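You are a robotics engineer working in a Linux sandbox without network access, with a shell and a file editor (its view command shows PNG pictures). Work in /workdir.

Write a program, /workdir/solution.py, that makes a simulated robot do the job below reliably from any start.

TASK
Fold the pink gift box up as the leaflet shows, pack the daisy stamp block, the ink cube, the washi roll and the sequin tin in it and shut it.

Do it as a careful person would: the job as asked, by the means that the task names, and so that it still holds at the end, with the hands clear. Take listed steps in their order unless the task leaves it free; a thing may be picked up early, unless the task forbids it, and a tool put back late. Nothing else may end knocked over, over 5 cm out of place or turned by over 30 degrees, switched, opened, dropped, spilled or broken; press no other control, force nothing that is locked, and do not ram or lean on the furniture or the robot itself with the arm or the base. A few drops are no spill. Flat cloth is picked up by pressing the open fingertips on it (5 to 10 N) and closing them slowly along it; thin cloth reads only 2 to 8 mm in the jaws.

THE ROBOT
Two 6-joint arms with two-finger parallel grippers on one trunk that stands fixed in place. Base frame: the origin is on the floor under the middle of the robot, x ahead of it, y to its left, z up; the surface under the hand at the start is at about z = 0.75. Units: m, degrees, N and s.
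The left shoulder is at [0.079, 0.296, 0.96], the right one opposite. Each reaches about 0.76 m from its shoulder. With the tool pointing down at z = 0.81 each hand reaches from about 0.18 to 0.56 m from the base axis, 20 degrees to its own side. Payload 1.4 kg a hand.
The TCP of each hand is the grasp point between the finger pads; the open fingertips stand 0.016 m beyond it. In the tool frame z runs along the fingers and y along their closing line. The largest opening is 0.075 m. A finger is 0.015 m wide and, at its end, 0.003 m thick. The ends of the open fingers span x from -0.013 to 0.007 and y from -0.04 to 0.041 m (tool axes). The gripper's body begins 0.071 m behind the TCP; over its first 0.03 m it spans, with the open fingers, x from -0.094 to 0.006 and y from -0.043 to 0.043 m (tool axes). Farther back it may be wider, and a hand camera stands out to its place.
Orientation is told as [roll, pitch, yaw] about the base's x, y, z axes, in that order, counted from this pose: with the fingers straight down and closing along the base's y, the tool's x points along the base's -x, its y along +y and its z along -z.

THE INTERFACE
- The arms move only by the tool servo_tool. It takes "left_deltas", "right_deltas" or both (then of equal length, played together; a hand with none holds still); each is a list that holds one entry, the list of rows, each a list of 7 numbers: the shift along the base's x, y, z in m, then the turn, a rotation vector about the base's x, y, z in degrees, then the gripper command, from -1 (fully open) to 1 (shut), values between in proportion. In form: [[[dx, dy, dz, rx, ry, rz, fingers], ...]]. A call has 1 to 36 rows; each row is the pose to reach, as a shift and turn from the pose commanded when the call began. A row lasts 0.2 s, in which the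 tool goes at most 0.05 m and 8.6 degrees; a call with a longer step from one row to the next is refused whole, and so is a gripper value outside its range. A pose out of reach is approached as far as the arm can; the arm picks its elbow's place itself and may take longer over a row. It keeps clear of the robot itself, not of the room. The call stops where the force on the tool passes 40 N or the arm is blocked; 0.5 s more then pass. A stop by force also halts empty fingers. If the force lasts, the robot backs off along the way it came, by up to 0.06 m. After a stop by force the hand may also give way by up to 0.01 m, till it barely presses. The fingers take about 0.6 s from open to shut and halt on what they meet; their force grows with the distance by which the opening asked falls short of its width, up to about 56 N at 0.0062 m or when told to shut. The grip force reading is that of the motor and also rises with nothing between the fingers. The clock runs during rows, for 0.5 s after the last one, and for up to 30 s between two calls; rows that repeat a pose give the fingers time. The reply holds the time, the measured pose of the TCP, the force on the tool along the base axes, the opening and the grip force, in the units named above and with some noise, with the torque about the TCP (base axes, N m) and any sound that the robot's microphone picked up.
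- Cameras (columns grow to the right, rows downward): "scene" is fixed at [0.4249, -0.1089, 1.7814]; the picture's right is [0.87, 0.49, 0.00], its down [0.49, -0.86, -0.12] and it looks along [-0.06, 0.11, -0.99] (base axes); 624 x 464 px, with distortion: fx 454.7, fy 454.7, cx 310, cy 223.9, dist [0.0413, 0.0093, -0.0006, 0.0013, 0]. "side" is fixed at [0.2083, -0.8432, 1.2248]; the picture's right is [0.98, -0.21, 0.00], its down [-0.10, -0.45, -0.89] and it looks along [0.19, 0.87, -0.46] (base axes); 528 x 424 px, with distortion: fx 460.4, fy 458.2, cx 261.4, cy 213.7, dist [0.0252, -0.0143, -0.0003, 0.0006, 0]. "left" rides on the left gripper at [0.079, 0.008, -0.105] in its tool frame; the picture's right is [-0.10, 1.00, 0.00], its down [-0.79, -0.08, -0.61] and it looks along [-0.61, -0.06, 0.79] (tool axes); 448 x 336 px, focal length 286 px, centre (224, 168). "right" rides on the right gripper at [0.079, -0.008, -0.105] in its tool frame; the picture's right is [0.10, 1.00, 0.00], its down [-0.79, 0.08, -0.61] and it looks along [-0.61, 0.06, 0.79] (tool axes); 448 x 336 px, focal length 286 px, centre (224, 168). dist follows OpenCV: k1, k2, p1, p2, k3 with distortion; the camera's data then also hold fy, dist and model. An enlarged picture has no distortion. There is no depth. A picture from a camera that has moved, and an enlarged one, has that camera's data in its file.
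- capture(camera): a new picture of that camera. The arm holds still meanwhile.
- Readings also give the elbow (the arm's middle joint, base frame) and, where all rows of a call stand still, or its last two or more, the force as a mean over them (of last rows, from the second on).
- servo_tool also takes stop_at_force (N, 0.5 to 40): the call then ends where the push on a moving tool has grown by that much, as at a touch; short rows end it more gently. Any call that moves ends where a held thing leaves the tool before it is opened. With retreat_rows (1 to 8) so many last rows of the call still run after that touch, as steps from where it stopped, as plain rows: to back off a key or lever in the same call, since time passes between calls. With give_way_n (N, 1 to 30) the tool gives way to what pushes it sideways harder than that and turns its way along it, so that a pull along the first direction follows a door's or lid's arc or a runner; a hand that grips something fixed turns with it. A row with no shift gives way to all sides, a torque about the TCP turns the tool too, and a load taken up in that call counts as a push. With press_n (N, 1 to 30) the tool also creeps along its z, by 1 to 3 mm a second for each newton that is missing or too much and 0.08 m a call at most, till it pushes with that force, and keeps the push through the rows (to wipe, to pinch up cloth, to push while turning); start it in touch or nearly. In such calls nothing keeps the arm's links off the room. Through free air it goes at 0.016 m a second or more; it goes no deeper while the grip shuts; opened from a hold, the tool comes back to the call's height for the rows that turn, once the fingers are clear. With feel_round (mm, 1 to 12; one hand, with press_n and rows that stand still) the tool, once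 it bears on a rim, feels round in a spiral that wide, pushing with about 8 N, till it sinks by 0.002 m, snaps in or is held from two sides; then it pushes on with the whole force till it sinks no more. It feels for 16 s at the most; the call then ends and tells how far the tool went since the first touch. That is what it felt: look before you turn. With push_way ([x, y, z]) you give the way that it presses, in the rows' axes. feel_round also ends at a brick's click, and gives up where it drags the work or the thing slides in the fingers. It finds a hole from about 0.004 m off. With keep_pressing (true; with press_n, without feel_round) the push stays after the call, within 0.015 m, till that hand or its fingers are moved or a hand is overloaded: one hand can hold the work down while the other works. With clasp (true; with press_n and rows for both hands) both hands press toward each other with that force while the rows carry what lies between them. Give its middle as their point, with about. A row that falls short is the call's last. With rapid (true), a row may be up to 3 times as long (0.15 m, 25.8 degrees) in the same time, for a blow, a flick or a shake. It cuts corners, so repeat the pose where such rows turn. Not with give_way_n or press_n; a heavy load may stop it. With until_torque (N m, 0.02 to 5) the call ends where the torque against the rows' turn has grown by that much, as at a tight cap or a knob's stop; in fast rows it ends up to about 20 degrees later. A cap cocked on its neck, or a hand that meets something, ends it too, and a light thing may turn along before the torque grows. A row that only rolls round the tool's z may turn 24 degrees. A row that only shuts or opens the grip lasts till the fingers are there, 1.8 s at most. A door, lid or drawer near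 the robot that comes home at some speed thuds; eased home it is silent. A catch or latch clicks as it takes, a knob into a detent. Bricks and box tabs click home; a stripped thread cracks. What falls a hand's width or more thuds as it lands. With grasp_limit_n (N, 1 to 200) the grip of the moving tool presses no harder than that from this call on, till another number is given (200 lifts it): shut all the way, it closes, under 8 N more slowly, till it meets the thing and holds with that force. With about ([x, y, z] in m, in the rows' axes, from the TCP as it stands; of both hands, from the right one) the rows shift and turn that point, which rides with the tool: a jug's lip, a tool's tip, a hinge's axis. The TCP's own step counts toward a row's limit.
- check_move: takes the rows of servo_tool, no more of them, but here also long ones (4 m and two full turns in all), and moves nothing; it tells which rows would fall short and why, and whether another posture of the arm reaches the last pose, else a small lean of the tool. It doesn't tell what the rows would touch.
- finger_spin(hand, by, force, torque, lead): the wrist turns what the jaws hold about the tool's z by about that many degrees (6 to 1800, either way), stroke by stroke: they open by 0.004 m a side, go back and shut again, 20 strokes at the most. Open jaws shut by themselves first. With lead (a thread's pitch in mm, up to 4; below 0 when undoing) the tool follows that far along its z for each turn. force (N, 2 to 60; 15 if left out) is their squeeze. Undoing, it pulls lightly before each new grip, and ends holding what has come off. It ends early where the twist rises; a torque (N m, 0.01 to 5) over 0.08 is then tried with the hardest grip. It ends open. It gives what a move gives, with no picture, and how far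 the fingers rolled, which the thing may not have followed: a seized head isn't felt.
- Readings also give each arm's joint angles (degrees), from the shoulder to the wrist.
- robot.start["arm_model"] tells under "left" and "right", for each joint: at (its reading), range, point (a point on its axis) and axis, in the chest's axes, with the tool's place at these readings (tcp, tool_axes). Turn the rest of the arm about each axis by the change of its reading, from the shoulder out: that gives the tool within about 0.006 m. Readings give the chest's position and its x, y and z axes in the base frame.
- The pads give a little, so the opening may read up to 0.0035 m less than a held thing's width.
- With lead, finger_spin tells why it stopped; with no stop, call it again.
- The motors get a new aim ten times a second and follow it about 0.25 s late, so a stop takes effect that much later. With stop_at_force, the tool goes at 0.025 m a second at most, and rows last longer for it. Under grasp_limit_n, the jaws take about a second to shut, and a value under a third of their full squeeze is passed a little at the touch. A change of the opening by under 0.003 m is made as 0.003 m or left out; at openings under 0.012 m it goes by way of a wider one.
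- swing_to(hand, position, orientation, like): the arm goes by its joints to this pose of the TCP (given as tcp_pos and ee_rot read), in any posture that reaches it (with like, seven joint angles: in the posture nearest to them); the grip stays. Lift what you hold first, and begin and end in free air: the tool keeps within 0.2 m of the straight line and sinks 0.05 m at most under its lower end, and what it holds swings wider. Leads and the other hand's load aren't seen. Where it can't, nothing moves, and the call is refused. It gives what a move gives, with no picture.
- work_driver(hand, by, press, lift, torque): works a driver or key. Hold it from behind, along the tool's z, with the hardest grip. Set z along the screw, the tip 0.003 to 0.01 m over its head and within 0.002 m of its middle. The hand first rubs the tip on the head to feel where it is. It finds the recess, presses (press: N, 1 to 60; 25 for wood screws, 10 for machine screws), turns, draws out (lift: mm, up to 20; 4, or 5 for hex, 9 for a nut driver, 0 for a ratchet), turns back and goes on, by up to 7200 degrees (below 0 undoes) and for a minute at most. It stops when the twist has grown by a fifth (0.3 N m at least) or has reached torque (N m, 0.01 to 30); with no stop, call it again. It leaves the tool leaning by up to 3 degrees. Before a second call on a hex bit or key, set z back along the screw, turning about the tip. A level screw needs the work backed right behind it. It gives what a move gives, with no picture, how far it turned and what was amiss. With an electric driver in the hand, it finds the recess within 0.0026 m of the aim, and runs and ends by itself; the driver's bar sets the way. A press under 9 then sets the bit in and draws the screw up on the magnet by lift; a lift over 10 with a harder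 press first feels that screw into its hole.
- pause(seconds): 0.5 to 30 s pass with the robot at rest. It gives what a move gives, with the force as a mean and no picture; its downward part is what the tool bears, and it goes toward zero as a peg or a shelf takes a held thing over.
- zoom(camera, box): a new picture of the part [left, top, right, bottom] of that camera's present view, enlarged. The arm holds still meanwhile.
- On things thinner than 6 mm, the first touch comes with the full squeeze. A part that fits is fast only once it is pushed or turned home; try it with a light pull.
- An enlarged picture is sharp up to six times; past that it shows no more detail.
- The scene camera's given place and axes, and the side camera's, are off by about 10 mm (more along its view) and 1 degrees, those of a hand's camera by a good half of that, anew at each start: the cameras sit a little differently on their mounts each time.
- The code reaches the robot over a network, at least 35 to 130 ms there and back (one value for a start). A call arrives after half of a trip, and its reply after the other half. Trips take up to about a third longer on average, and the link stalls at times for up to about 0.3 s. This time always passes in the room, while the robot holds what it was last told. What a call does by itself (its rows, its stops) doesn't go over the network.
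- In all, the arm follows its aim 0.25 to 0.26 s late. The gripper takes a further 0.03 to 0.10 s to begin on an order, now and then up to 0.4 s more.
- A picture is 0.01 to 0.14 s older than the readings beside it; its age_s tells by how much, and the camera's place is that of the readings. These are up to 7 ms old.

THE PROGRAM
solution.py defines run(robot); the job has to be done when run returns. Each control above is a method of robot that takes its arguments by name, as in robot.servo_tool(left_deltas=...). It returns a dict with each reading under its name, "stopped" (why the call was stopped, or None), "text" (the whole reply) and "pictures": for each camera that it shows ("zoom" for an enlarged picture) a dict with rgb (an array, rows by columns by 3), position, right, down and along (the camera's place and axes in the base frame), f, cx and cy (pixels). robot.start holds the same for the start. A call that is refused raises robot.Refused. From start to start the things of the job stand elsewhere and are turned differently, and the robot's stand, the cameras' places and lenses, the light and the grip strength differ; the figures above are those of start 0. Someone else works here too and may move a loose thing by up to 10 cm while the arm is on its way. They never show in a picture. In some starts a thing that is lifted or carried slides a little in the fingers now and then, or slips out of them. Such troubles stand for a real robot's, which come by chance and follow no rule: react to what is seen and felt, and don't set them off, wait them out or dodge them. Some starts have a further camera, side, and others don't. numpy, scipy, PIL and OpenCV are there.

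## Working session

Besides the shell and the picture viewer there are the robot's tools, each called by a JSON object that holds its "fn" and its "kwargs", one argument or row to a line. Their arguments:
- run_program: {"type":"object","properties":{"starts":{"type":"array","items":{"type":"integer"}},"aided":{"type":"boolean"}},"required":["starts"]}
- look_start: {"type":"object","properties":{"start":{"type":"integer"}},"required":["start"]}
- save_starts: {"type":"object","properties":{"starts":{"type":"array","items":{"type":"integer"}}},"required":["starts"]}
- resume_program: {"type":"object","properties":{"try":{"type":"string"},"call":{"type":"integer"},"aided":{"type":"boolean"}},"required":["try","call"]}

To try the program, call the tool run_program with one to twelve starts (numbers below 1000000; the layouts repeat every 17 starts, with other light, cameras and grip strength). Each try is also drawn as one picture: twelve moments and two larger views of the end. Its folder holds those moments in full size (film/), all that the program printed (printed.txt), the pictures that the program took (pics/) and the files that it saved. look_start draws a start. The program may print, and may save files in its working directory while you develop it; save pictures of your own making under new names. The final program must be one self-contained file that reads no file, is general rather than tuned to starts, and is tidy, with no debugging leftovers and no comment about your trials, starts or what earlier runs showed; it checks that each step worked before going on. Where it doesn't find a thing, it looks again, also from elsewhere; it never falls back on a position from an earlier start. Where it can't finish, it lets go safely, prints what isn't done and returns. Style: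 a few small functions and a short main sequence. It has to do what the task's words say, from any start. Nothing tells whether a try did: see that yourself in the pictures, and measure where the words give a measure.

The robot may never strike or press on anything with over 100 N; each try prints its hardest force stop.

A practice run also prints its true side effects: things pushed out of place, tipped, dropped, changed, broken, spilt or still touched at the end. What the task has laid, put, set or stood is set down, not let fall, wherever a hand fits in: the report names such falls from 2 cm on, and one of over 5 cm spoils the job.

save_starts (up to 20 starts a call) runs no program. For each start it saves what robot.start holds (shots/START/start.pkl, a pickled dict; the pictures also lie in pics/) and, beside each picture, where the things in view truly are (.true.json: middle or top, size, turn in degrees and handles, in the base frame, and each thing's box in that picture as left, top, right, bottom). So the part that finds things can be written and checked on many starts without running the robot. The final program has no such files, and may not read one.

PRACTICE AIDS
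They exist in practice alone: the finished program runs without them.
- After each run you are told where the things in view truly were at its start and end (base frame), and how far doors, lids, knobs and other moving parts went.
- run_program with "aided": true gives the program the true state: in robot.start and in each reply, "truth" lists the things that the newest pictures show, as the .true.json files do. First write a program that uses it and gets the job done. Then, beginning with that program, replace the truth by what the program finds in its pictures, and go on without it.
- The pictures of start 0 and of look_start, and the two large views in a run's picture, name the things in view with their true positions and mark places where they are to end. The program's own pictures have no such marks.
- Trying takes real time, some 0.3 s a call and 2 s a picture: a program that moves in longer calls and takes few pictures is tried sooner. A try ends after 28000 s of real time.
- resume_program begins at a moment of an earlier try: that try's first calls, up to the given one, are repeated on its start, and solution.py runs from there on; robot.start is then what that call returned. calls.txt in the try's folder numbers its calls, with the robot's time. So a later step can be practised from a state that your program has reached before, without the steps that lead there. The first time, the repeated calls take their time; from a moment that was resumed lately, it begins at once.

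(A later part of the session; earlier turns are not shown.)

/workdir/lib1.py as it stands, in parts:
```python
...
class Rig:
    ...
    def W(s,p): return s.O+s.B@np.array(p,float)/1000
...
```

View /tmp/m0.png

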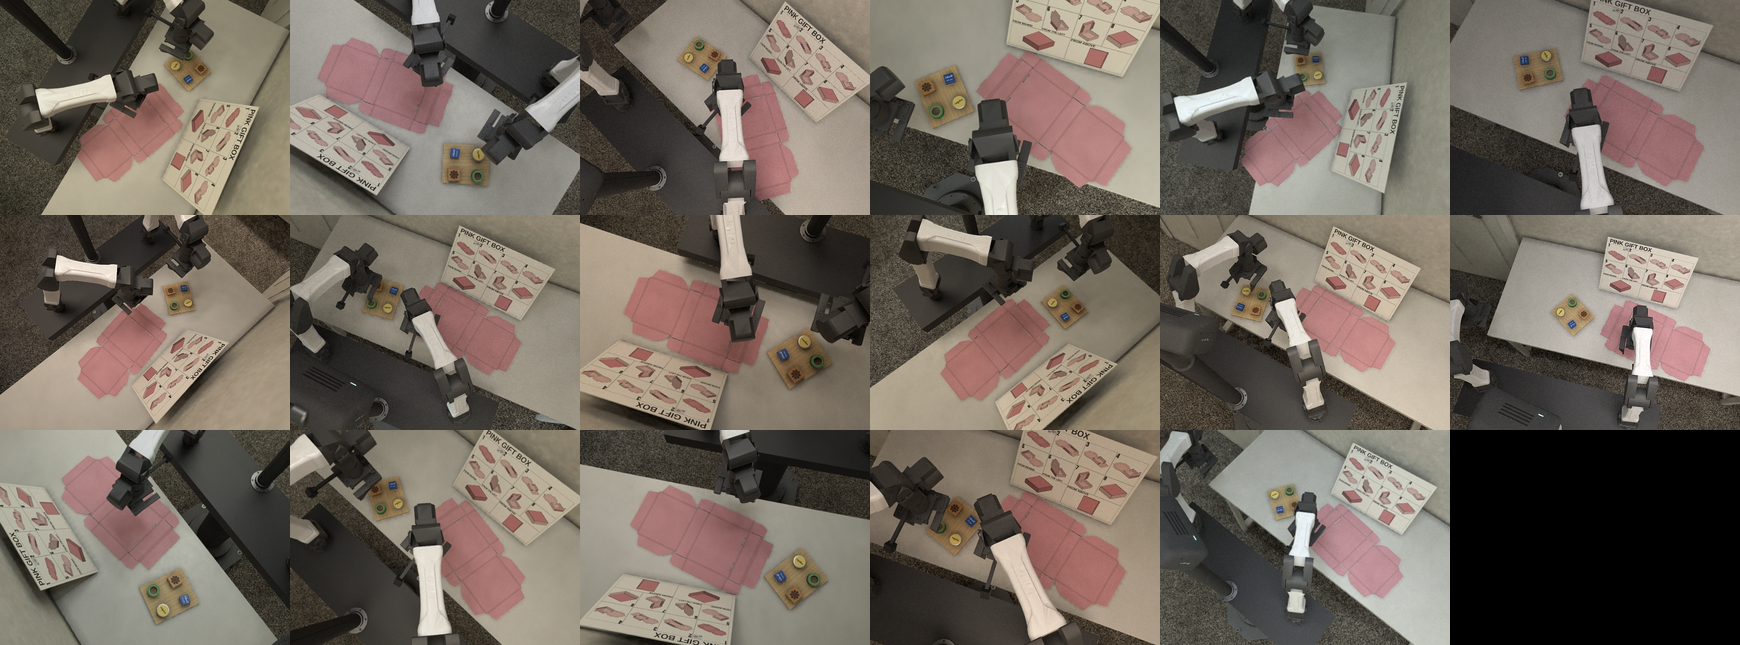

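```bash
mkdir -p /workdir/src && cd /workdir && cat > src/a_geom.py <<'E'
import cv2
import numpy as np
from scipy.spatial.transform import Rotation

X, Y, Z = np.eye(3)


def turn(axis, degrees):
    return cv2.Rodrigues(np.asarray(axis, float) * np.radians(degrees))[0]


def rotvec(R):
    return np.degrees(Rotation.from_matrix(R).as_rotvec())


def pose(p=(0, 0, 0), R=np.eye(3)):
    T = np.eye(4)
    T[:3, :3], T[:3, 3] = R, p
    return T


def about(point, axis, degrees):
    R = turn(axis, degrees)
    return pose(point - R @ point, R)


def nudge(x):
    return pose(x[:3], turn(x[3:], 1))


def apply(T, points):
    return np.asarray(points, float) @ T[:3, :3].T + T[:3, 3]


inv, norm = np.linalg.inv, np.linalg.norm
E
cat > vis0.py <<'E'
exec(open('/workdir/src/a_geom.py').read())
def both(half): return half+[(-u,v) for u,v in half[::-1]]
PANELS={'base':(None,None,None,both([(96.5,-86.5),(96.5,86.5)])),
 'front':('base',Y,86.5,both([(98,86.5),(98,134.7)])),
 'top':('front',Y,134.7,both([(93.5,134.7),(93.5,141.3)])),
 'inner':('top',Y,141.3,both([(93.5,141.3),(91,186.5),(70,186.5),(70,189.3),(36,189.3),(36,186.5)])),
 'back':('base',-Y,86.5,both([(97,-134.7),(97,-86.5)])),
 'lid':('back',-Y,134.7,both([(92.3,-297.5),(92.3,-134.7)])),
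 'flap':('lid',-Y,297.5,both([(76,-336.5),(87.5,-297.5)]))}
for s,n in((1,'+'),(-1,'-')):
    m=lambda pts:[(s*u,v) for u,v in pts][::s]
    PANELS['side'+n]=('base',s*X,96.5,m([(96.5,-83.3),(144.7,-83.3),(144.7,83.3),(96.5,83.3)]))
    PANELS['fear'+n]=('side'+n,Y,83.3,m([(99.7,83.3),(142.8,83.3),(142.8,122),(133,142.3),(99.7,142.3)]))
    PANELS['bear'+n]=('side'+n,-Y,83.3,m([(99.7,-138),(133,-138),(142.8,-119),(142.8,-83.3),(99.7,-83.3)]))
    PANELS['wing'+n]=('lid',s*X,92.3,m([(92.3,-289.5),(132.5,-274.5),(132.5,-184),(125,-170),(116,-156),(105,-146),(92.3,-141)]))
SLOTS=[[(a,77.5),(a,82),(b,82),(b,77.5)] for a,b in((35,71.5),(-71.5,-35))]
def inside(poly,p):
    a=np.array(poly); b=np.roll(a,-1,0); y=p[:,1,None]
    with np.errstate(all='ignore'):
        return (((a[:,1]>y)!=(b[:,1]>y))&(p[:,0,None]<a[:,0]+(y-a[:,1])*(b-a)[:,0]/(b-a)[:,1])).sum(1)%2==1
def rim(step=4):
    P=[];N=[];K=[]
    for k,poly in [(i,v[3]) for i,v in enumerate(PANELS.values())]+[(0,s) for s in SLOTS]:
        for a,b in zip(np.array(poly),np.roll(poly,-1,0)):
            L=norm(b-a); n=int(L/step)
            for t in (np.arange(n)+.5)/max(n,1): P.append(a+(b-a)*t); N.append([(b-a)[1]/L,-(b-a)[0]/L]); K.append(k)
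    P,N=np.array(P),np.array(N)
    cut=~np.any([inside(v[3],P+0.2*N) for v in PANELS.values()],0)|np.any([inside(s,P+.2*N) for s in SLOTS],0)
    return np.c_[P,0*P[:,0]],np.c_[N,0*P[:,0]],np.array(K),cut
RP,RN,RK,CUT=rim()
def campose(p): return pose(np.array(p['position'])*1000-[0,0,750],Rotation.from_matrix(np.c_[p['right'],p['down'],p['along']]).as_matrix())
def project(p,C,pts):
    c=apply(inv(C),pts); return c[:,:2]/np.maximum(c[:,2:],1)*p['f']+[p['cx'],p['cy']]
def maps(rgb):
    f=cv2.GaussianBlur(rgb.astype(np.float32),(0,0),0.7); r,g,b=f.transpose(2,0,1)
    lin=0.65*r+0.35*b-g
    pink=lin/(g+20)
    dark=cv2.morphologyEx((r<62).astype(np.uint8),cv2.MORPH_OPEN,np.ones((7,7)))
    return lin,pink,cv2.dilate(dark,np.ones((9,9))).astype(np.float32)
def sample(img,xy,border=0): return cv2.remap(img,xy[...,0].astype(np.float32)-.5,xy[...,1].astype(np.float32)-.5,cv2.INTER_LINEAR,borderValue=border)
def match(M,xy,n,reach):
    t=np.arange(-reach-3,reach+3.01,0.5); q=xy[:,None]+n[:,None]*t[:,None]
    lin,pink,bad=sample(M[0],q),sample(M[1],q),sample(M[2],q,1)
    drop=(lin[:,2:-10]-lin[:,10:-2]*0.4-lin[:,8:-4]*.6)/np.maximum(lin[:,2:-10],8)
    gr=(lin[:,4:-8]-lin[:,8:-4])/np.maximum(lin[:,:-12],8)
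    ok=(pink[:,:-12]>0.1)&(bad[:,6:-6]==0)&(bad[:,12:]==0)&(drop>0.3)
    pk=np.zeros_like(ok); pk[:,1:-1]=(gr[:,1:-1]>=gr[:,:-2])&(gr[:,1:-1]>gr[:,2:])
    sc=np.where(ok&pk,np.minimum(drop,.8)-0.5*np.abs(t[6:-6])/reach+1,0); j=sc.argmax(1); i=np.arange(len(j))
    d=np.maximum(lin[:,:-1]-lin[:,1:],0); w=np.stack([d[i,j+6+k] for k in range(-3,3)],1)+1e-6
    return t[j+6]+w@(np.arange(-3,3)+.5)*.5/w.sum(1),sc.max(1)>0
def fit(p,model,sig,reaches=(40,30,20,12,8,5,3,3),x=None,M=None):
    M=M or maps(p['rgb']); x=np.zeros(len(sig)) if x is None else x.copy(); H,W=M[0].shape
    for reach in reaches:
        xy,xo,xt=model(x,True); tn=xt-xy; n=np.c_[tn[:,1],-tn[:,0]]; n*=(np.sign(((xo-xy)*n).sum(1))/(norm(n,axis=1)+1e-9))[:,None]
        d,ok=match(M,xy,n,reach)
        J=np.stack([((model(x+e*1e-2)-xy)*n).sum(1)*100 for e in np.eye(len(x))],1)[ok]; d=d[ok]; dx=0*x
        for it in range(6):
            w=1/(1+((d-J@dx)/(reach/(2+it)))**2)**2/ (reach/2)**2
            A=J.T@(J*w[:,None])+np.diag(1/sig**2); dx=np.linalg.solve(A,J.T@(w*d)-x/sig**2)
        x+=dx
    return x,A,ok,d-J@dx,xy,n
E
cat > /tmp/t.py <<'E'
exec(open('/workdir/vis0.py').read())
import pickle
from PIL import Image
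np.set_printoptions(linewidth=200,suppress=True,precision=1)
for run in ('022_start10','022_start27'):
    st,data=pickle.load(open(f'/workdir/runs/{run}/cal.pkl','rb'))
    B=pose([477,-131,3],turn(Z,-4)); out=[]; ims=[]
    P,N=RP[CUT],RN[CUT]; T=np.cross(Z,N)
    for i,(h,q,way,r) in enumerate(data):
        p=list(r['pictures'].values())[0]; C=campose(p)
        def model(x,full=False):
            c=C@nudge(x); f=lambda a:project(p,c,apply(B,a))
            return (f(P),f(P+N),f(P+T)) if full else f(P)
        best=None; rng=np.random.default_rng(0); M=maps(p['rgb'])
        for k in range(6):
            res=fit(p,model,np.array([10,10,10,4,4,4.]),x=rng.normal(size=6)*[0,0,0,2,2,2]*(k>0),M=M); n=(np.abs(res[3])<1).sum()
            if best is None or n>best[0]: best=(n,res)
        x,A,ok,d,xy,nn=best[1]
        if i%6==0: print(i,h,x,np.sqrt(np.diag(inv(A))),ok.sum(),best[0],round(np.median(np.abs(d)),2))
        out.append((h,q,way,C,x,A,best[0]))
        im=cv2.resize(p['rgb'],None,fx=2,fy=2)
        for a,o in zip(model(x),ok):
            if np.abs(a).max()<2000: cv2.circle(im,tuple((a*2).astype(int).tolist()),2,(0,255,0) if o else (0,0,255),-1)
        ims.append(im)
    pickle.dump(out,open(f'/tmp/{run}.pkl','wb'))
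Image.fromarray(np.vstack([np.hstack(ims[k:k+30:15]) for k in(8,32)])).save('/tmp/m0.png')
E
time python3 - < /tmp/t.py
```

```text
0 R [ -6.3 -14.5 -17.6  -1.9   3.2   5.3] [0.5 0.9 0.3 0.2 0.1 0.1] 252 246 0.07
6 R [ -0.9 -12.8 -10.2  -4.2   1.8   5.8] [0.8 1.1 1.2 0.2 0.2 0.1] 158 143 0.35
12 R [ 13.2 -17.5 -10.4  -6.   -2.7  -0. ] [2.1 1.4 1.  0.2 0.3 0.1] 226 223 0.13
18 R [ -5.7  -2.1 -22.4   0.3   2.7   5.4] [1.4 1.3 0.7 0.2 0.2 0.1] 191 186 0.12
24 R [ 11.2 -11.8 -18.9  -3.4  -6.1  -1. ] [0.9 1.  0.7 0.2 0.1 0.1] 272 263 0.05
30 L [ 1.1  1.3  4.7 -1.7  3.1  2.6] [2.  1.2 0.6 0.2 0.3 0.1] 173 164 0.04
36 L [-4.5 -1.6 -0.2 -0.9  2.8  2.5] [1.1 1.4 0.4 0.3 0.2 0.1] 249 240 0.05
42 L [-5.   0.   2.3 -1.3  3.2  2.2] [0.9 1.3 0.8 0.3 0.2 0.2] 189 161 0.07
48 L [ 0.9 -2.5  2.7 -2.3  1.5  2.6] [2.3 1.1 0.5 0.2 0.4 0.1] 258 241 0.08
54 L [-1.1  6.5 -6.4  3.3 -0.1  2.3] [1.3 0.9 0.7 0.2 0.2 0.1] 284 264 0.35
0 R [-11.1  -8.2  -9.9  -1.9   3.5   4.6] [0.6 0.9 0.3 0.2 0.1 0.1] 202 194 0.06
6 R [-6.3 -5.7 -3.4 -4.2  2.2  5. ] [0.8 1.2 1.3 0.3 0.2 0.2] 129 115 0.3
12 R [  7.7 -10.   -4.4  -6.   -2.5  -0.7] [2.1 1.4 0.9 0.2 0.3 0.1] 254 240 0.25
18 R [-10.1   4.  -14.6   0.3   2.9   4.7] [1.6 1.3 0.7 0.2 0.3 0.2] 169 166 0.25
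24 R [  5.9  -5.  -12.2  -3.6  -5.9  -1.8] [0.9 1.  0.6 0.2 0.1 0.1] 257 247 0.06
30 L [ 8.5  1.4 10.3 -2.5  2.7  3. ] [2.6 1.7 0.7 0.3 0.4 0.1] 137 133 0.04
36 L [ 3.  -2.3  5.1 -1.8  2.5  2.9] [1.2 1.4 0.4 0.3 0.2 0.1] 233 218 0.1
42 L [ 3.3 -0.9  7.4 -2.2  2.7  2.6] [1.1 1.4 1.1 0.3 0.2 0.2] 133 125 0.06
48 L [ 8.  -3.5  8.2 -3.3  1.2  3.2] [2.1 1.1 0.5 0.2 0.3 0.1] 238 225 0.19
54 L [ 6.8  4.9 -0.5  2.3 -0.6  2.5] [1.2 1.  0.6 0.2 0.2 0.1] 256 235 0.37
real	0m15.929s
user	0m15.339s
sys	0m0.740s
```

View /tmp/m0.png

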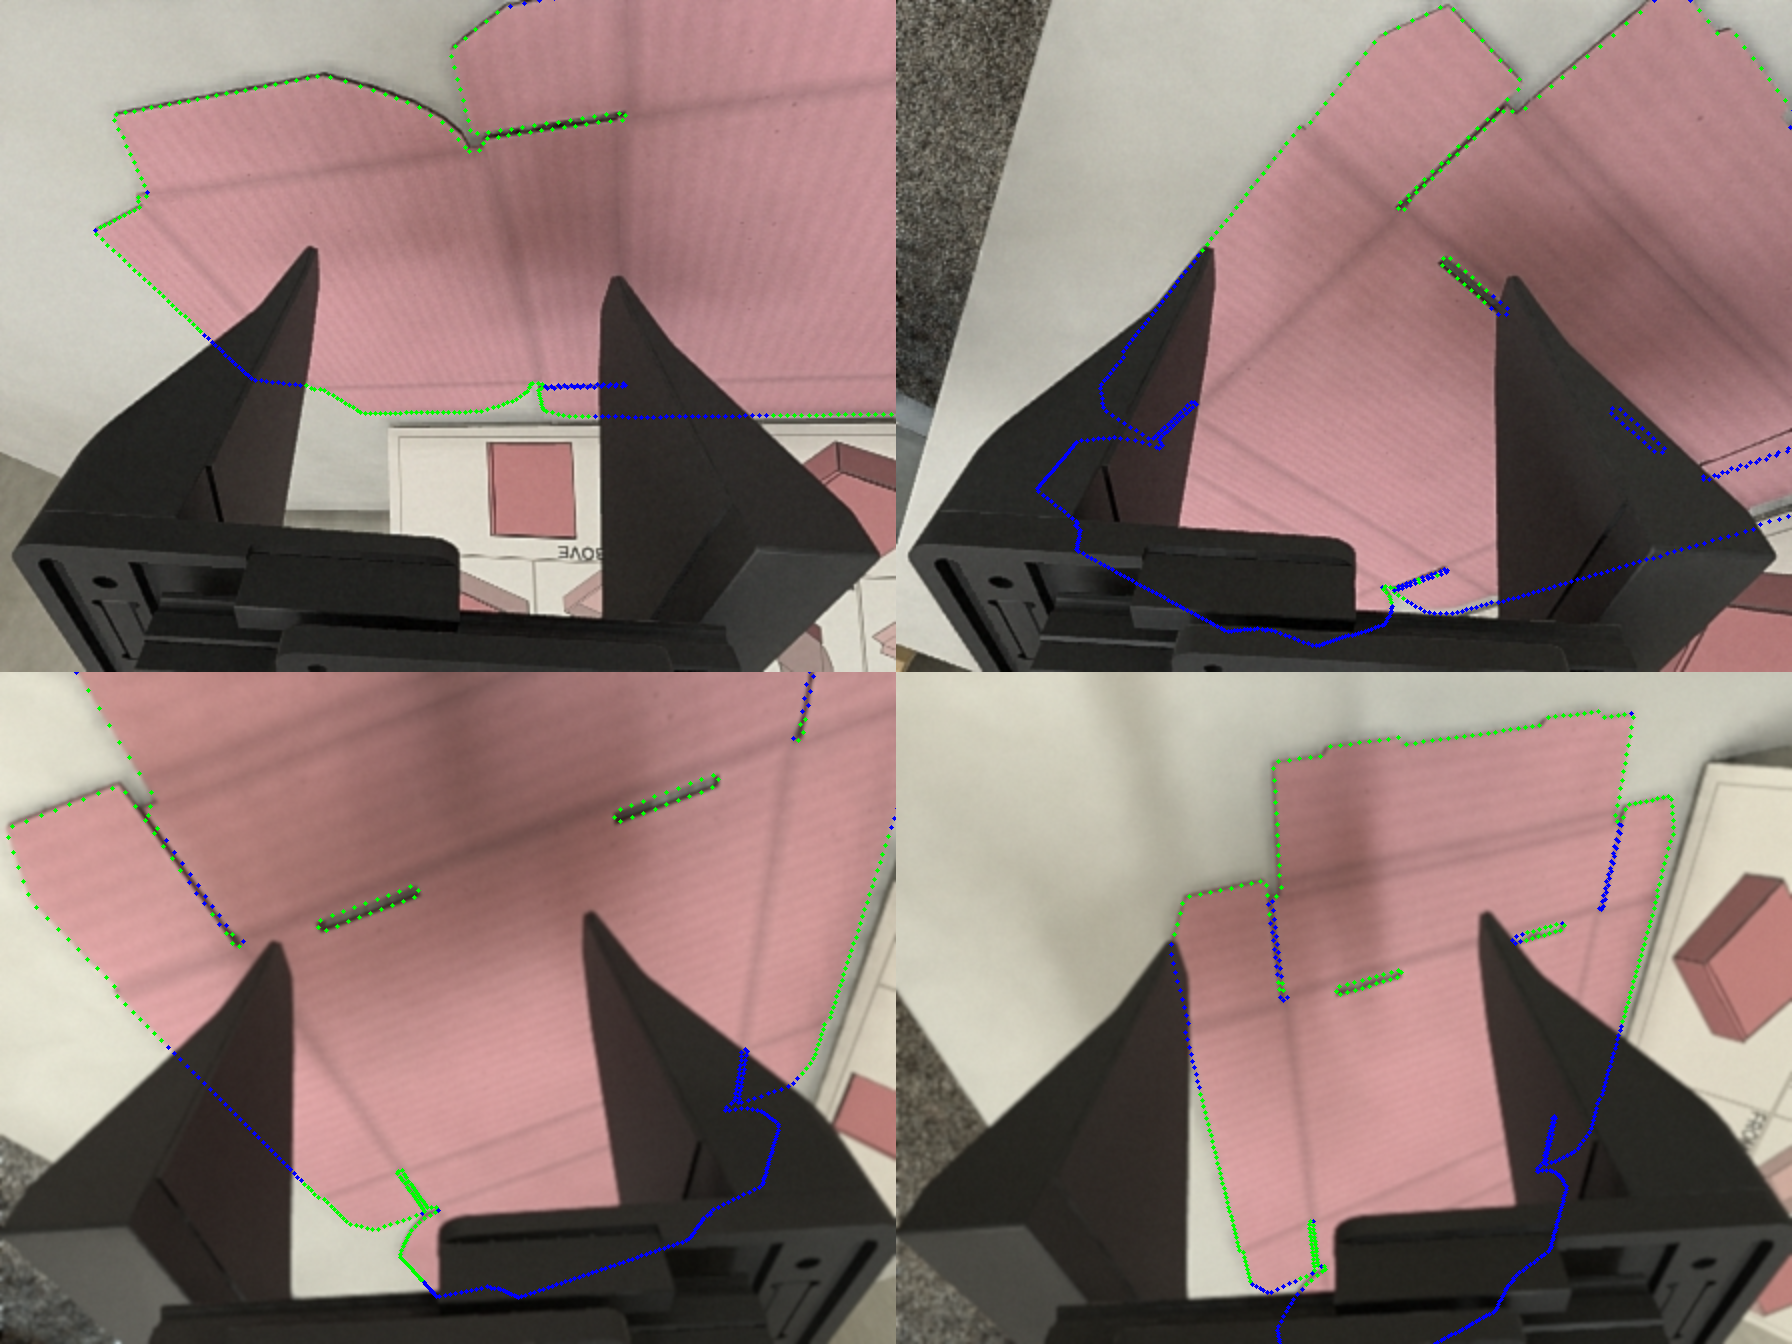

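```bash
cd /workdir && cat > kin2.py <<'E'
J6=[0,1,3,4,5,6]
DOWN=np.diag([-1.,1,-1])
class Chain:
    def __init__(s,st,name):
        m=st['arm_model'][name]; chest=np.array(st['chest position'])*1000-[0,0,750]
        s.q0=np.array(m['at'])[J6]; s.lim=np.array(m['range'])[J6]
        s.pt=np.array(m['point'])[J6]*1000+chest; s.ax=np.array(m['axis'])[J6]; s.ax/=norm(s.ax,axis=1)[:,None]
        s.T0=pose(np.array(m['tcp'])*1000+chest,Rotation.from_matrix(np.array(m['tool_axes']).T).as_matrix())
        s.mount=inv(s.T0)@campose(st['pictures'][name])
    def fk(s,q,full=False):
        T=np.eye(4);P=[];A=[]
        for a,c,d in zip(s.ax,s.pt,q-s.q0):
            P.append(apply(T,c));A.append(T[:3,:3]@a); T=T@about(c,a,d)
        return (T@s.T0,np.array(P),np.array(A)) if full else T@s.T0
    def ik(s,G,q):
        for _ in range(60):
            T,P,A=s.fk(q,True); e=np.r_[G[:3,3]-T[:3,3],200*np.radians(rotvec(G[:3,:3]@T[:3,:3].T))]
            if norm(e)<1e-3: break
            J=np.c_[np.cross(A,T[:3,3]-P),200*A].T
            d=np.degrees(np.linalg.solve(J.T@J+10*np.eye(6),J.T@e)); q=np.clip(q+d*min(1,17/np.abs(d).max()),*s.lim.T)
        return q,norm(e)
E
cat > /tmp/t2.py <<'E'
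exec(open('/workdir/vis0.py').read()); exec(open('/workdir/kin2.py').read())
import pickle
from scipy.optimize import least_squares
np.set_printoptions(linewidth=200,suppress=True,precision=2)
for run in ('022_start10','022_start27'):
    st,_=pickle.load(open(f'/workdir/runs/{run}/cal.pkl','rb')); out=pickle.load(open(f'/tmp/{run}.pkl','rb'))
    for h,name in(('R','right'),('L','left')):
        K=Chain(st,name); D=[]
        if run[-1]=='0': print(K.pt,K.ax,K.q0,K.mount,K.T0[:3,3])
        for hh,q,way,C,x,A,n in out:
            if hh!=h: continue
            qr=K.ik(C@inv(K.mount),np.degrees(q))[0]; T,P,Ax=K.fk(qr,True)
            lev=lambda pt:np.einsum('ij,ij->i',Ax,np.cross(pt-P,-Z))/100
            D.append((qr,way,C,x,np.linalg.cholesky(A).T,lev(apply(T,[-44,0,-120])),lev(P[2])))
        def res(z,kind,raw=False):
            o=[]
            for qr,way,C,x,L,g,ge in D:
                dq=z[:6].copy(); k=15
                for f in kind:
                    dq+=z[k:k+6]*{'g':g,'s':np.tanh(g*20),'w':way,'q':np.radians(qr-K.q0),'e':ge,'S':np.sin(np.radians(qr)),'C':np.cos(np.radians(qr))}[f]; k+=6
                T=nudge(np.r_[z[12:15],0,0,0])@K.fk(qr+dq)@K.mount@nudge(z[6:12]); E=inv(C)@T
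                if raw:
                    Tt=C@nudge(x)@inv(K.mount); Tm=T@inv(K.mount); o.append(np.r_[Tt[:3,3]-Tm[:3,3],rotvec(Tt[:3,:3]@Tm[:3,:3].T)])
                else: o.append(L@(np.r_[E[:3,3],rotvec(E[:3,:3])]-x)/6)
            return np.array(o) if raw else np.r_[np.ravel(o),z/10]
        for kind in ('','g','gs','gw','gq','gsq','gsqw','gsSC'):
            s=least_squares(res,np.zeros(15+6*len(kind)),args=(kind,),loss='soft_l1',max_nfev=25); r=res(s.x,kind,True)
            print(run,h,kind,round(s.cost),np.median(np.abs(r),0)*1.48)
            if kind in('gsqw',): print(s.x[:6],s.x[6:15]);print(s.x[15:].reshape(-1,6))
E
time python3 - < /tmp/t2.py
```

```text
[[  59.9 -299.8  169.1]
 [  74.  -285.6  210. ]
 [ 134.  -224.9  459.8]
 [ 311.5  -45.8  451.8]
 [ 338.4  -18.7  377.1]
 [ 310.3  -47.4  342.5]] [[ 0.    0.    1.  ]
 [-0.71  0.7   0.  ]
 [-0.71  0.7   0.  ]
 [-0.71  0.7   0.  ]
 [-0.7  -0.71  0.02]
 [-0.01 -0.02 -1.  ]] [45.27 18.86 86.72 75.4  90.39 44.42] [[   0.1    -0.79   -0.61   78.8 ]
 [   1.      0.08    0.06   -8.22]
 [  -0.     -0.61    0.79 -104.89]
 [   0.      0.      0.      1.  ]] [265.4 -50.2 211.9]
022_start10 R  44 [2.41 2.04 1.21 0.62 0.86 0.27]
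022_start10 R g 28 [1.24 1.47 1.26 0.32 0.43 0.32]
022_start10 R gs 26 [1.07 1.62 1.3  0.33 0.35 0.33]
022_start10 R gw 17 [0.82 1.78 1.31 0.34 0.29 0.12]
022_start10 R gq 23 [1.41 1.08 1.24 0.44 0.38 0.2 ]
022_start10 R gsq 22 [1.16 1.1  1.19 0.41 0.36 0.22]
022_start10 R gsqw 14 [1.2  1.62 1.28 0.35 0.26 0.15]
[ 0.29 -0.08  0.6  -6.11 -0.24  2.71] [  1.23  -2.7  -14.03  -0.32  -0.41   0.21 -20.66  -5.29  -2.03]
[[-0.   -0.4   0.06  0.98  0.57  0.08]
 [-0.   -0.08  0.6  -0.03 -0.    1.71]
 [-0.07  1.39 -0.58 -0.21  0.28 -0.03]
 [-0.13 -0.05 -0.08 -0.07 -0.2  -0.08]]
022_start10 R gsSC 20 [1.17 1.59 1.05 0.38 0.31 0.2 ]
[[ 59.9 300.2 169.1]
 [ 79.2 295.1 210. ]
 [162.2 273.4 459.7]
 [406.2 209.6 452. ]
 [444.6 199.5 378.1]
 [406.6 209.7 342.7]] [[ 0.    0.   -1.  ]
 [ 0.25  0.97  0.  ]
 [ 0.25  0.97  0.  ]
 [ 0.25  0.97  0.  ]
 [ 0.97 -0.25  0.  ]
 [-0.   -0.    1.  ]] [14.66 18.96 86.54 74.29 90.29 14.33] [[  -0.1    -0.79   -0.61   79.57]
 [   1.     -0.08   -0.06    7.65]
 [  -0.     -0.61    0.79 -104.34]
 [   0.      0.      0.      1.  ]] [363.2 210.4 211.5]
022_start10 L  55 [2.1  1.88 2.27 0.38 1.01 0.47]
022_start10 L g 49 [1.46 1.8  1.93 0.24 0.82 0.41]
022_start10 L gs 41 [1.1  1.4  2.13 0.41 0.83 0.37]
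022_start10 L gw 14 [1.08 0.82 1.43 0.19 0.53 0.14]
022_start10 L gq 43 [1.43 1.52 1.48 0.27 0.53 0.26]
022_start10 L gsq 34 [1.3  1.03 1.87 0.45 0.59 0.23]
022_start10 L gsqw 12 [1.16 0.77 0.93 0.2  0.52 0.14]
[ 0.59 -0.92  0.93  2.01  2.45  0.92] [-1.01  2.81 -4.47  0.12 -0.37  1.29  6.31 -1.73  1.87]
[[ 0.    0.56 -0.83  3.21  3.4  -0.01]
 [-0.   -0.92  0.93  0.06  0.08 -0.28]
 [-0.43 -0.4   0.43  1.49  0.92  0.05]
 [-0.2  -0.15 -0.05 -0.08 -0.1  -0.09]]
022_start10 L gsSC 33 [1.14 1.21 1.67 0.43 0.56 0.25]
022_start27 R  43 [2.35 2.5  1.3  0.8  0.69 0.3 ]
022_start27 R g 26 [1.11 2.13 1.17 0.39 0.58 0.29]
022_start27 R gs 24 [1.24 1.84 1.09 0.43 0.5  0.29]
022_start27 R gw 15 [0.92 1.53 1.05 0.45 0.36 0.11]
022_start27 R gq 21 [1.36 1.74 1.35 0.44 0.42 0.27]
022_start27 R gsq 19 [1.23 1.72 1.19 0.49 0.39 0.25]
022_start27 R gsqw 11 [1.13 1.91 1.52 0.47 0.29 0.15]
[ 0.28 -0.02  0.6  -6.15 -0.26  1.04] [ -0.1    3.63  -7.38  -0.45  -1.2    0.77 -19.9   -5.56  -1.39]
[[-0.   -0.42  0.05  1.36  1.07 -0.04]
 [ 0.   -0.02  0.6  -0.05  0.06 -0.73]
 [-0.15  1.44 -0.5   0.22  0.7  -0.03]
 [-0.12 -0.03 -0.06 -0.08 -0.2  -0.09]]
022_start27 R gsSC 17 [0.86 1.92 1.31 0.48 0.27 0.26]
022_start27 L  50 [2.34 1.79 2.42 0.26 1.06 0.45]
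022_start27 L g 45 [1.95 1.88 1.99 0.27 0.95 0.39]
022_start27 L gs 38 [1.77 1.44 2.36 0.33 0.84 0.4 ]
022_start27 L gw 14 [0.92 0.85 1.27 0.19 0.55 0.14]
022_start27 L gq 40 [1.59 1.49 1.7  0.32 0.74 0.26]
022_start27 L gsq 31 [1.6  1.19 1.84 0.38 0.76 0.24]
022_start27 L gsqw 11 [1.23 0.68 0.99 0.17 0.53 0.17]
[ 0.55 -1.03  1.4   2.25  2.49 -1.78] [ 1.26  1.38  1.64 -0.83  0.75 -0.44  5.34 -2.22  2.91]
[[-0.    0.72 -1.24  4.01  1.25  0.  ]
 [ 0.   -1.03  1.4   0.07  0.08  0.03]
 [-0.45 -0.65  0.55  1.98 -0.06  0.07]
 [-0.2  -0.14 -0.03 -0.09 -0.08 -0.08]]
022_start27 L gsSC 29 [1.48 1.3  1.71 0.38 0.7  0.24]
real	1m27.315s
user	1m27.294s
sys	0m0.116s
```

```bash
cd /workdir && cat > /tmp/t3.py <<'E'
exec(open('/workdir/vis0.py').read())
import pickle
np.set_printoptions(linewidth=200,suppress=True,precision=2)
# edge ids (symmetric)
E=[];TT=[];ids={}
for name,poly in [(k,v[3]) for k,v in PANELS.items()]+[('slot',s) for s in SLOTS]:
    for a,b in zip(np.array(poly),np.roll(poly,-1,0)):
        n=int(norm(b-a)/4); A=(abs(a[0]),a[1]);Bb=(abs(b[0]),b[1]); key=(name.strip('+-'),*sorted([A,Bb]))
        for t in (np.arange(n)+.5)/max(n,1): E.append(ids.setdefault(key,len(ids))); TT.append(.5 if A==Bb else t if A<Bb else 1-t)
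E=np.array(E)[CUT];TT=np.array(TT)[CUT]; ne=len(ids)
B=pose([477,-131,3],turn(Z,-4)); P,N=RP[CUT],RN[CUT]; T=np.cross(Z,N)
V=[]
for ri,run in enumerate(('022_start10','022_start27')):
    st,data=pickle.load(open(f'/workdir/runs/{run}/cal.pkl','rb')); out=pickle.load(open(f'/tmp/{run}.pkl','rb'))
    for (h,q,way,r),o in zip(data,out):
        p=list(r['pictures'].values())[0]; C=o[3];x=o[4]; f=lambda a,x=x:project(p,C@nudge(x),apply(B,a))
        xy=f(P); tn=f(P+T)-xy; n=np.c_[tn[:,1],-tn[:,0]]; n*=(np.sign(((f(P+N)-xy)*n).sum(1))/(norm(n,axis=1)+1e-9))[:,None]
        d,ok=match(maps(p['rgb']),xy,n,4)
        Jv=np.stack([((f(P,x+e*.01)-xy)*n).sum(1)*100 for e in np.eye(6)],1)
        G=np.zeros((len(P),2*ne+20)); s=((f(P+N)-xy)*n).sum(1); i=np.arange(len(P)); G[i,2*E]=s*(1-TT); G[i,2*E+1]=s*TT
        c=(xy-[224,168]); k=2*ne+5*(2*ri+(h=='L'))
        G[:,k]=(c*n).sum(1)/286; G[:,k+1:k+3]=n; G[:,k+3]=(c*n).sum(1)*(c**2).sum(1)/286**2/100; G[:,k+4]=1
        V.append((Jv[ok],G[ok],d[ok]))
g=np.zeros(2*ne+20); xs=[np.zeros(6) for _ in V]
for it in range(10):
    H=np.diag(np.r_[np.ones(2*ne),np.ones(20)*.01]); b=0*g; S=[]
    for (Jv,G,d),x in zip(V,xs):
        w=1/(1+((d-Jv@x-G@g)/max(.3,1.5-it*.2))**2); Ai=inv(Jv.T@(Jv*w[:,None])+np.eye(6)*1e-3); W=Jv.T@(G*w[:,None]); bv=Jv.T@(w*d)
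        H+=G.T@(G*w[:,None])-W.T@Ai@W; b+=G.T@(w*d)-W.T@Ai@bv; S.append((Ai,W,bv))
    g=np.linalg.solve(H,b); xs=[Ai@(bv-W@g) for Ai,W,bv in S]
print(np.median(np.abs(np.concatenate([d-Jv@x-G@g for (Jv,G,d),x in zip(V,xs)]))),np.median(np.abs(np.concatenate([v[2] for v in V]))))
print(g[2*ne:].reshape(4,5))
for k,i in ids.items():
    if (E==i).any(): print(k[0],*[tuple(map(float,a)) for a in k[1:]],g[2*i:2*i+2])
i=0
for run in ('022_start10','022_start27'):
    out=pickle.load(open(f'/tmp/{run}.pkl','rb')); o2=[]
    for o in out: o2.append((*o[:4],o[4]+xs[i],inv(S[i][0])/2,o[6])); i+=1
    pickle.dump(o2,open(f'/tmp/{run}b.pkl','wb'))
E
time python3 - < /tmp/t3.py; sed -e "s#/tmp/{run}.pkl#/tmp/{run}b.pkl#; s/for kind in (.*):$/for kind in ('','gw','gsqw'):/; /K.pt,K.ax/d; s/kind in('gsqw',)/kind in('gw',)/" /tmp/t2.py > /tmp/t4.py; python3 - < /tmp/t4.py
```

```text
0.10712279971594446 0.09536685871235542
[[ 0.98 -0.03  0.27  0.16 -0.35]
 [ 1.18  0.02  0.09  0.07 -0.42]
 [ 0.93 -0.14  0.43  0.15 -0.36]
 [ 0.9  -0.17 -0.13  0.07 -0.33]]
base (96.5, -86.5) (96.5, 86.5) [0.28 0.78]
front (98.0, 86.5) (98.0, 134.7) [-0.65 -0.3 ]
front (98.0, 134.7) (98.0, 134.7) [0.37 0.37]
top (93.5, 134.7) (93.5, 141.3) [0.23 0.23]
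inner (91.0, 186.5) (93.5, 141.3) [-0.21  0.23]
inner (70.0, 186.5) (91.0, 186.5) [0.33 0.2 ]
inner (36.0, 189.3) (70.0, 189.3) [0.38 0.44]
inner (36.0, 186.5) (36.0, 186.5) [0.24 0.24]
back (97.0, -134.7) (97.0, -86.5) [-0.66 -0.65]
back (97.0, -134.7) (97.0, -134.7) [0.88 0.88]
lid (92.3, -297.5) (92.3, -134.7) [0.82 0.84]
lid (92.3, -297.5) (92.3, -297.5) [-0.09 -0.09]
flap (76.0, -336.5) (87.5, -297.5) [-0.39 -0.29]
flap (76.0, -336.5) (76.0, -336.5) [0.12 0.12]
side (96.5, -83.3) (144.7, -83.3) [1.17 0.05]
side (144.7, -83.3) (144.7, 83.3) [-0.42 -0.42]
side (96.5, 83.3) (144.7, 83.3) [0.65 0.03]
fear (142.8, 83.3) (142.8, 122.0) [-0.43 -0.44]
fear (133.0, 142.3) (142.8, 122.0) [-0.54 -0.21]
fear (99.7, 142.3) (133.0, 142.3) [0.43 0.39]
fear (99.7, 83.3) (99.7, 142.3) [0.24 0.47]
bear (99.7, -138.0) (133.0, -138.0) [0.73 0.73]
bear (133.0, -138.0) (142.8, -119.0) [-0.29 -0.54]
bear (142.8, -119.0) (142.8, -83.3) [-0.4  -0.39]
bear (99.7, -138.0) (99.7, -83.3) [0.58 0.42]
wing (92.3, -289.5) (132.5, -274.5) [1.01 0.08]
wing (132.5, -274.5) (132.5, -184.0) [-0.6  -0.59]
wing (125.0, -170.0) (132.5, -184.0) [-0.29 -0.61]
wing (116.0, -156.0) (125.0, -170.0) [-0.12 -0.09]
wing (105.0, -146.0) (116.0, -156.0) [0.97 0.06]
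wing (92.3, -141.0) (105.0, -146.0) [1.32 1.17]
slot (35.0, 77.5) (35.0, 82.0) [0.22 0.22]
slot (35.0, 82.0) (71.5, 82.0) [0.68 0.68]
slot (71.5, 77.5) (71.5, 82.0) [0.76 0.76]
slot (35.0, 77.5) (71.5, 77.5) [0.02 0.02]
022_start10 R  53 [2.1  1.95 0.87 0.42 0.82 0.28]
022_start10 R gw 17 [0.73 1.06 0.44 0.19 0.39 0.09]
[ 0.38 -3.49  1.61 -4.72 -0.22  2.77] [  1.27  -3.08 -13.83  -0.39  -0.41   0.22 -20.55  -5.56  -5.94]
[[-0.    0.57 -0.6   1.14  0.16  0.09]
 [-0.15 -0.05 -0.09 -0.07 -0.22 -0.12]]
022_start10 R gsqw 13 [0.7  1.1  0.5  0.16 0.26 0.1 ]
022_start10 L  67 [2.02 1.74 2.12 0.24 0.94 0.43]
022_start10 L gw 15 [0.64 0.47 1.01 0.15 0.4  0.09]
[ 0.33 -2.11  0.83  2.43  2.32  0.97] [-1.08  3.24 -5.6   0.15 -0.36  1.41  9.18 -4.05 -2.61]
[[ 0.    0.39 -0.3   1.39  1.54 -0.03]
 [-0.21 -0.15 -0.06 -0.08 -0.08 -0.09]]
022_start10 L gsqw 12 [0.79 0.36 0.82 0.12 0.41 0.1 ]
022_start27 R  51 [2.09 2.01 0.82 0.49 0.91 0.3 ]
022_start27 R gw 16 [0.72 0.81 0.61 0.21 0.35 0.08]
[ 0.38 -3.9   1.69 -4.39 -0.24  1.07] [ -0.11   3.99  -7.32  -0.46  -1.2    0.78 -19.68  -5.55  -8.8 ]
[[ 0.    0.63 -0.71  1.12 -0.15 -0.03]
 [-0.15 -0.04 -0.08 -0.08 -0.21 -0.13]]
022_start27 R gsqw 12 [0.65 0.99 0.82 0.15 0.31 0.11]
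022_start27 L  61 [2.   1.94 2.15 0.28 0.88 0.42]
022_start27 L gw 15 [0.85 0.54 1.05 0.16 0.44 0.1 ]
[ 0.27 -2.12  0.82  2.56  2.37 -1.71] [ 1.17  1.75  0.83 -0.77  0.72 -0.31  8.49 -4.51 -2.35]
[[ 0.    0.41 -0.37  1.57  1.68  0.02]
 [-0.21 -0.16 -0.04 -0.08 -0.08 -0.07]]
022_start27 L gsqw 11 [0.98 0.36 1.26 0.11 0.5  0.09]
real	0m1.063s
user	0m1.322s
sys	0m0.172s
```

```bash
cd /workdir && cat > /tmp/t5.py <<'E'
exec(open('/workdir/vis0.py').read()); exec(open('/workdir/kin2.py').read())
import pickle
np.set_printoptions(linewidth=200,suppress=True,precision=2)
for run in ('022_start10','022_start27'):
    st,_=pickle.load(open(f'/workdir/runs/{run}/cal.pkl','rb')); out=pickle.load(open(f'/tmp/{run}b.pkl','rb'))
    for h,name in(('R','right'),('L','left')):
        K=Chain(st,name); D=[]; pt0=K.pt.copy()
        for hh,q,way,C,x,A,n in out:
            if hh!=h: continue
            qr=K.ik(C@inv(K.mount),np.degrees(q))[0]; T,P,Ax=K.fk(qr,True)
            lev=lambda pt:np.einsum('ij,ij->i',Ax,np.cross(pt-P,-Z))/100
            D.append((qr,way,C,x,np.linalg.cholesky(inv(inv(A)+np.diag([.3,.3,.3,.05,.05,.05])**2)).T,lev(apply(T,[-44,0,-120])),lev(P[2])))
        def res(z,kind,raw=False):
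            o=[]
            for qr,way,C,x,L,g,ge in D:
                dq=z[:6].copy(); k=18
                for f in kind:
                    dq+=z[k:k+6]*{'g':g,'r':0,'s':np.tanh(g*20),'w':way,'q':np.radians(qr-K.q0),'e':ge*[0,1,0,0,0,0],'S':np.sin(np.radians(qr)),'C':np.cos(np.radians(qr))}[f]; k+=6
                T=pose([400,0,0])@nudge(z[12:18]*np.r_[1,1,1,['r' in kind]*3])@pose([-400,0,0])@K.fk(qr+dq)@K.mount@nudge(z[6:12]); E=inv(C)@T
                if raw:
                    Tt=C@nudge(x)@inv(K.mount); Tm=T@inv(K.mount); o.append(np.r_[Tt[:3,3]-Tm[:3,3],rotvec(Tt[:3,:3]@Tm[:3,:3].T)])
                else: o.append(L@(np.r_[E[:3,3],rotvec(E[:3,:3])]-x))
            return np.array(o) if raw else np.r_[np.ravel(o),z/np.r_[[5]*6,[7]*3,[1]*3,[20]*3,[3]*3,[1]*(len(z)-18)]]
        for kind in ('w','wr','gw','gwr','qwr','gqwr','gwrSC'):
            z=np.zeros(18+6*len(kind))
            for it in range(4):
                r=res(z,kind); J=np.stack([(res(z+e*.01,kind)-r)*100 for e in np.eye(len(z))],1); w=1/(1+(r/2)**2) if it>1 else 1+0*r
                z-=np.linalg.solve(J.T@(J*w[:,None]),J.T@(w*r))
            r=res(z,kind,True); c=np.log1p(res(z,kind)**2).sum()
            print(run,h,kind,round(c),np.median(np.abs(r),0)*1.48)
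            if kind in('gwr',): print(z[:6],z[6:12],z[12:18]);print(z[18:].reshape(-1,6))
E
time python3 - < /tmp/t5.py
```

```text
022_start10 R w 154 [0.78 1.05 0.98 0.16 0.25 0.05]
022_start10 R wr 127 [0.63 1.01 0.64 0.1  0.18 0.05]
022_start10 R gw 115 [0.58 0.77 0.3  0.13 0.26 0.05]
022_start10 R gwr 97 [0.64 0.59 0.43 0.12 0.16 0.04]
[ 0.84 -1.47  0.36 -5.35 -0.24  3.14] [  0.43  -3.37 -11.55  -0.21  -0.22  -0.04] [-18.94  -8.14   1.93  -0.05  -0.57  -0.46]
[[ 0.    0.29 -0.06  0.84  1.07  0.  ]
 [-0.17 -0.07 -0.11 -0.07 -0.17 -0.12]
 [ 0.    0.    0.    0.    0.    0.  ]]
022_start10 R qwr 74 [0.58 0.6  0.47 0.09 0.1  0.06]
022_start10 R gqwr 72 [0.6  0.5  0.49 0.07 0.11 0.07]
022_start10 R gwrSC 63 [0.43 0.39 0.44 0.1  0.11 0.06]
022_start10 L w 140 [0.5  0.41 0.79 0.12 0.14 0.1 ]
022_start10 L wr 97 [0.56 0.5  0.5  0.19 0.15 0.04]
022_start10 L gw 96 [0.31 0.55 0.54 0.09 0.15 0.1 ]
022_start10 L gwr 58 [0.34 0.34 0.36 0.09 0.08 0.04]
[ 0.07  0.82 -0.15  1.91  2.04 -0.01] [-3.69  3.58 -6.1   0.05  0.4   0.52] [10.37 -6.17  8.72 -0.41 -1.14 -0.37]
[[ 0.    0.13  0.05  0.9   1.54  0.  ]
 [-0.2  -0.12 -0.04 -0.07 -0.06 -0.11]
 [ 0.    0.    0.    0.    0.    0.  ]]
022_start10 L qwr 63 [0.33 0.36 0.28 0.11 0.09 0.04]
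022_start10 L gqwr 55 [0.29 0.3  0.35 0.08 0.09 0.04]
022_start10 L gwrSC 49 [0.35 0.28 0.4  0.08 0.08 0.05]
022_start27 R w 160 [0.88 0.98 1.01 0.14 0.21 0.05]
022_start27 R wr 129 [0.64 1.04 0.79 0.14 0.18 0.07]
022_start27 R gw 117 [0.61 0.65 0.61 0.13 0.27 0.05]
022_start27 R gwr 99 [0.55 0.65 0.4  0.09 0.17 0.05]
[ 0.8  -1.79  0.59 -5.11 -0.26  2.24] [-2.5   3.69 -4.93 -0.26 -0.53 -0.14] [-18.16  -8.02   0.37   0.02  -0.65  -0.44]
[[ 0.    0.36 -0.23  0.92  0.93 -0.  ]
 [-0.16 -0.06 -0.1  -0.08 -0.16 -0.13]
 [ 0.    0.    0.    0.    0.    0.  ]]
022_start27 R qwr 81 [0.67 0.55 0.54 0.07 0.14 0.07]
022_start27 R gqwr 78 [0.67 0.46 0.63 0.08 0.16 0.07]
022_start27 R gwrSC 61 [0.39 0.38 0.48 0.09 0.17 0.07]
022_start27 L w 144 [0.73 0.29 0.9  0.21 0.16 0.13]
022_start27 L wr 95 [0.64 0.62 0.38 0.24 0.18 0.07]
022_start27 L gw 94 [0.37 0.62 0.61 0.07 0.19 0.11]
022_start27 L gwr 52 [0.21 0.3  0.34 0.1  0.07 0.05]
[ 0.04  0.35  0.01  2.01  2.01 -0.89] [ 2.28  2.25 -0.02 -0.86  0.42  0.24] [ 9.95 -6.1   6.88 -0.22 -1.08 -0.32]
[[ 0.    0.17  0.    0.97  1.53  0.01]
 [-0.2  -0.12 -0.02 -0.07 -0.07 -0.1 ]
 [ 0.    0.    0.    0.    0.    0.  ]]
022_start27 L qwr 56 [0.38 0.2  0.26 0.1  0.09 0.04]
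022_start27 L gqwr 44 [0.25 0.21 0.3  0.06 0.05 0.04]
022_start27 L gwrSC 44 [0.27 0.24 0.32 0.05 0.06 0.04]
real	0m24.977s
user	0m25.134s
sys	0m0.040s
```

```bash
cd /workdir
cat > solution.py <<'E'
def run(robot):
    def show(tag):
        r=robot.capture(camera='side'); print(tag,[t['now'] for t in r['truth'] if t['name'].endswith('right side')])
    show('start')
    for _ in range(4): robot.pause(seconds=30)
    show('held')
    robot.servo_tool(right_deltas=[[[0,0,0,0,0,0,-1]]*2+[[-0.02,0,0.03,0,0,0,-1],[-0.04,0,0.06,0,0,0,-1],[-0.05,0,0.1,0,0,0,-1]]]); show('open')
    robot.pause(seconds=30); show('later')
E
```

```text
(no output)
```

{"fn": "resume_program", "kwargs": {
  "try": "020_start10",
  "call": 57,
  "aided": true
}}

```text
start 10: the program ran to its end; ended at 244 s after 10 calls; force stops 0; side effects: none; picture: runs/023_start10/film.png
truly, at the start (base frame, m): pink gift box middle [0.477, -0.131, 0.751], turned 176.0 degrees; daisy stamp block middle [0.346, 0.181, 0.768], turned 109.0 degrees; pink gift box inside top [0.477, -0.133, 0.753], turned 176.0 degrees; ink cube middle [0.326, 0.258, 0.768], turned 99.0 degrees; washi roll middle [0.433, 0.203, 0.768], turned -75.0 degrees; sequin tin middle [0.413, 0.281, 0.767], turned 115.0 degrees; order board middle [0.38, 0.231, 0.754], turned 105.0 degrees; pink gift box right front ear middle [0.365, -0.011, 0.751], turned to -0.0 degrees (shut 90.0, open 0.0); pink gift box right side middle [0.357, -0.123, 0.751], turned to 0.0 degrees (shut 90.0, open 0.0); pink gift box inner wall middle [0.489, 0.034, 0.751], turned to 0.0 degrees (shut 90.0, open 0.0); pink gift box right back ear middle [0.349, -0.233, 0.751], turned to 0.0 degrees (shut 90.0, open 0.0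); pink gift box front wall middle [0.485, -0.021, 0.751], turned to -0.0 degrees (shut 90.0, open 0.0); pink gift box wall top middle [0.487, 0.007, 0.751], turned to -0.0 degrees (shut 90.0, open 0.0); pink gift box back wall middle [0.469, -0.242, 0.751], turned to -0.0 degrees (shut 90.0, open 0.0); pink gift box right lid wing middle [0.351, -0.342, 0.751], turned to 0.0 degrees (shut 90.0, open 0.0); pink gift box left front ear middle [0.605, -0.027, 0.751], turned to -0.0 degrees (shut 90.0, open 0.0)
truly, at the end (base frame, m): pink gift box middle [0.47, -0.132, 0.752], turned 176.0 degrees; daisy stamp block middle [0.346, 0.181, 0.768], turned 109.0 degrees; pink gift box inside top [0.47, -0.134, 0.753], turned 176.0 degrees; ink cube middle [0.326, 0.258, 0.768], turned 99.0 degrees; washi roll middle [0.433, 0.203, 0.768], turned -75.0 degrees; sequin tin middle [0.413, 0.281, 0.767], turned 115.0 degrees; pink gift box right side middle [0.363, -0.125, 0.773], turned to 63.4 degrees (shut 90.0, open 0.0); pink gift box right back ear middle [0.356, -0.235, 0.773], turned to 0.0 degrees (shut 90.0, open 0.0); pink gift box right front ear middle [0.371, -0.013, 0.773], turned to 0.0 degrees (shut 90.0, open 0.0); pink gift box back wall middle [0.463, -0.243, 0.752], turned to -0.0 degrees (shut 90.0, open 0.0); order board middle [0.38, 0.231, 0.754], turned 105.0 degrees; pink gift box front wall middle [0.478, -0.022, 0.752], turned to 0.1 degrees (shut 90.0, open 0.0); pink gift box wall top middle [0.479, 0.006, 0.752], turned to -0.0 degrees (shut 90.0, open 0.0); pink gift box right lid wing middle [0.345, -0.344, 0.752], turned to 0.0 degrees (shut 90.0, open 0.0); pink gift box inner wall middle [0.481, 0.033, 0.752], turned to -0.0 degrees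 (shut 90.0, open 0.0); pink gift box lid middle [0.456, -0.348, 0.751], turned to -0.0 degrees (shut 90.0, open 0.0)
truly, parts that move: pink gift box right front ear turns from 90 (shut) to 0 (open) degrees: -0 at the start, -0 to -0 on the way, 0 at the end; pink gift box right side turns from 90 (shut) to 0 (open) degrees: 0 at the start, 0 to 116.1 on the way, 63.4 at the end; pink gift box inner wall turns from 90 (shut) to 0 (open) degrees: 0 at the start, 0 to 0 on the way, -0 at the end; pink gift box right back ear turns from 90 (shut) to 0 (open) degrees: 0 at the start, 0 to 0 on the way, 0 at the end; pink gift box front wall turns from 90 (shut) to 0 (open) degrees: -0 at the start, -0 to 0.1 on the way, 0.1 at the end; pink gift box wall top turns from 90 (shut) to 0 (open) degrees: -0 at the start, -0 to -0 on the way, -0 at the end; pink gift box back wall turns from 90 (shut) to 0 (open) degrees: -0 at the start, -0 to 0.1 on the way, -0 at the end; pink gift box right lid wing turns from 90 (shut) to 0 (open) degrees: 0 at the start, 0 to 0 on the way, 0 at the end
start [116.1]
held [111.3]
open [63.4]
later [63.4]
```

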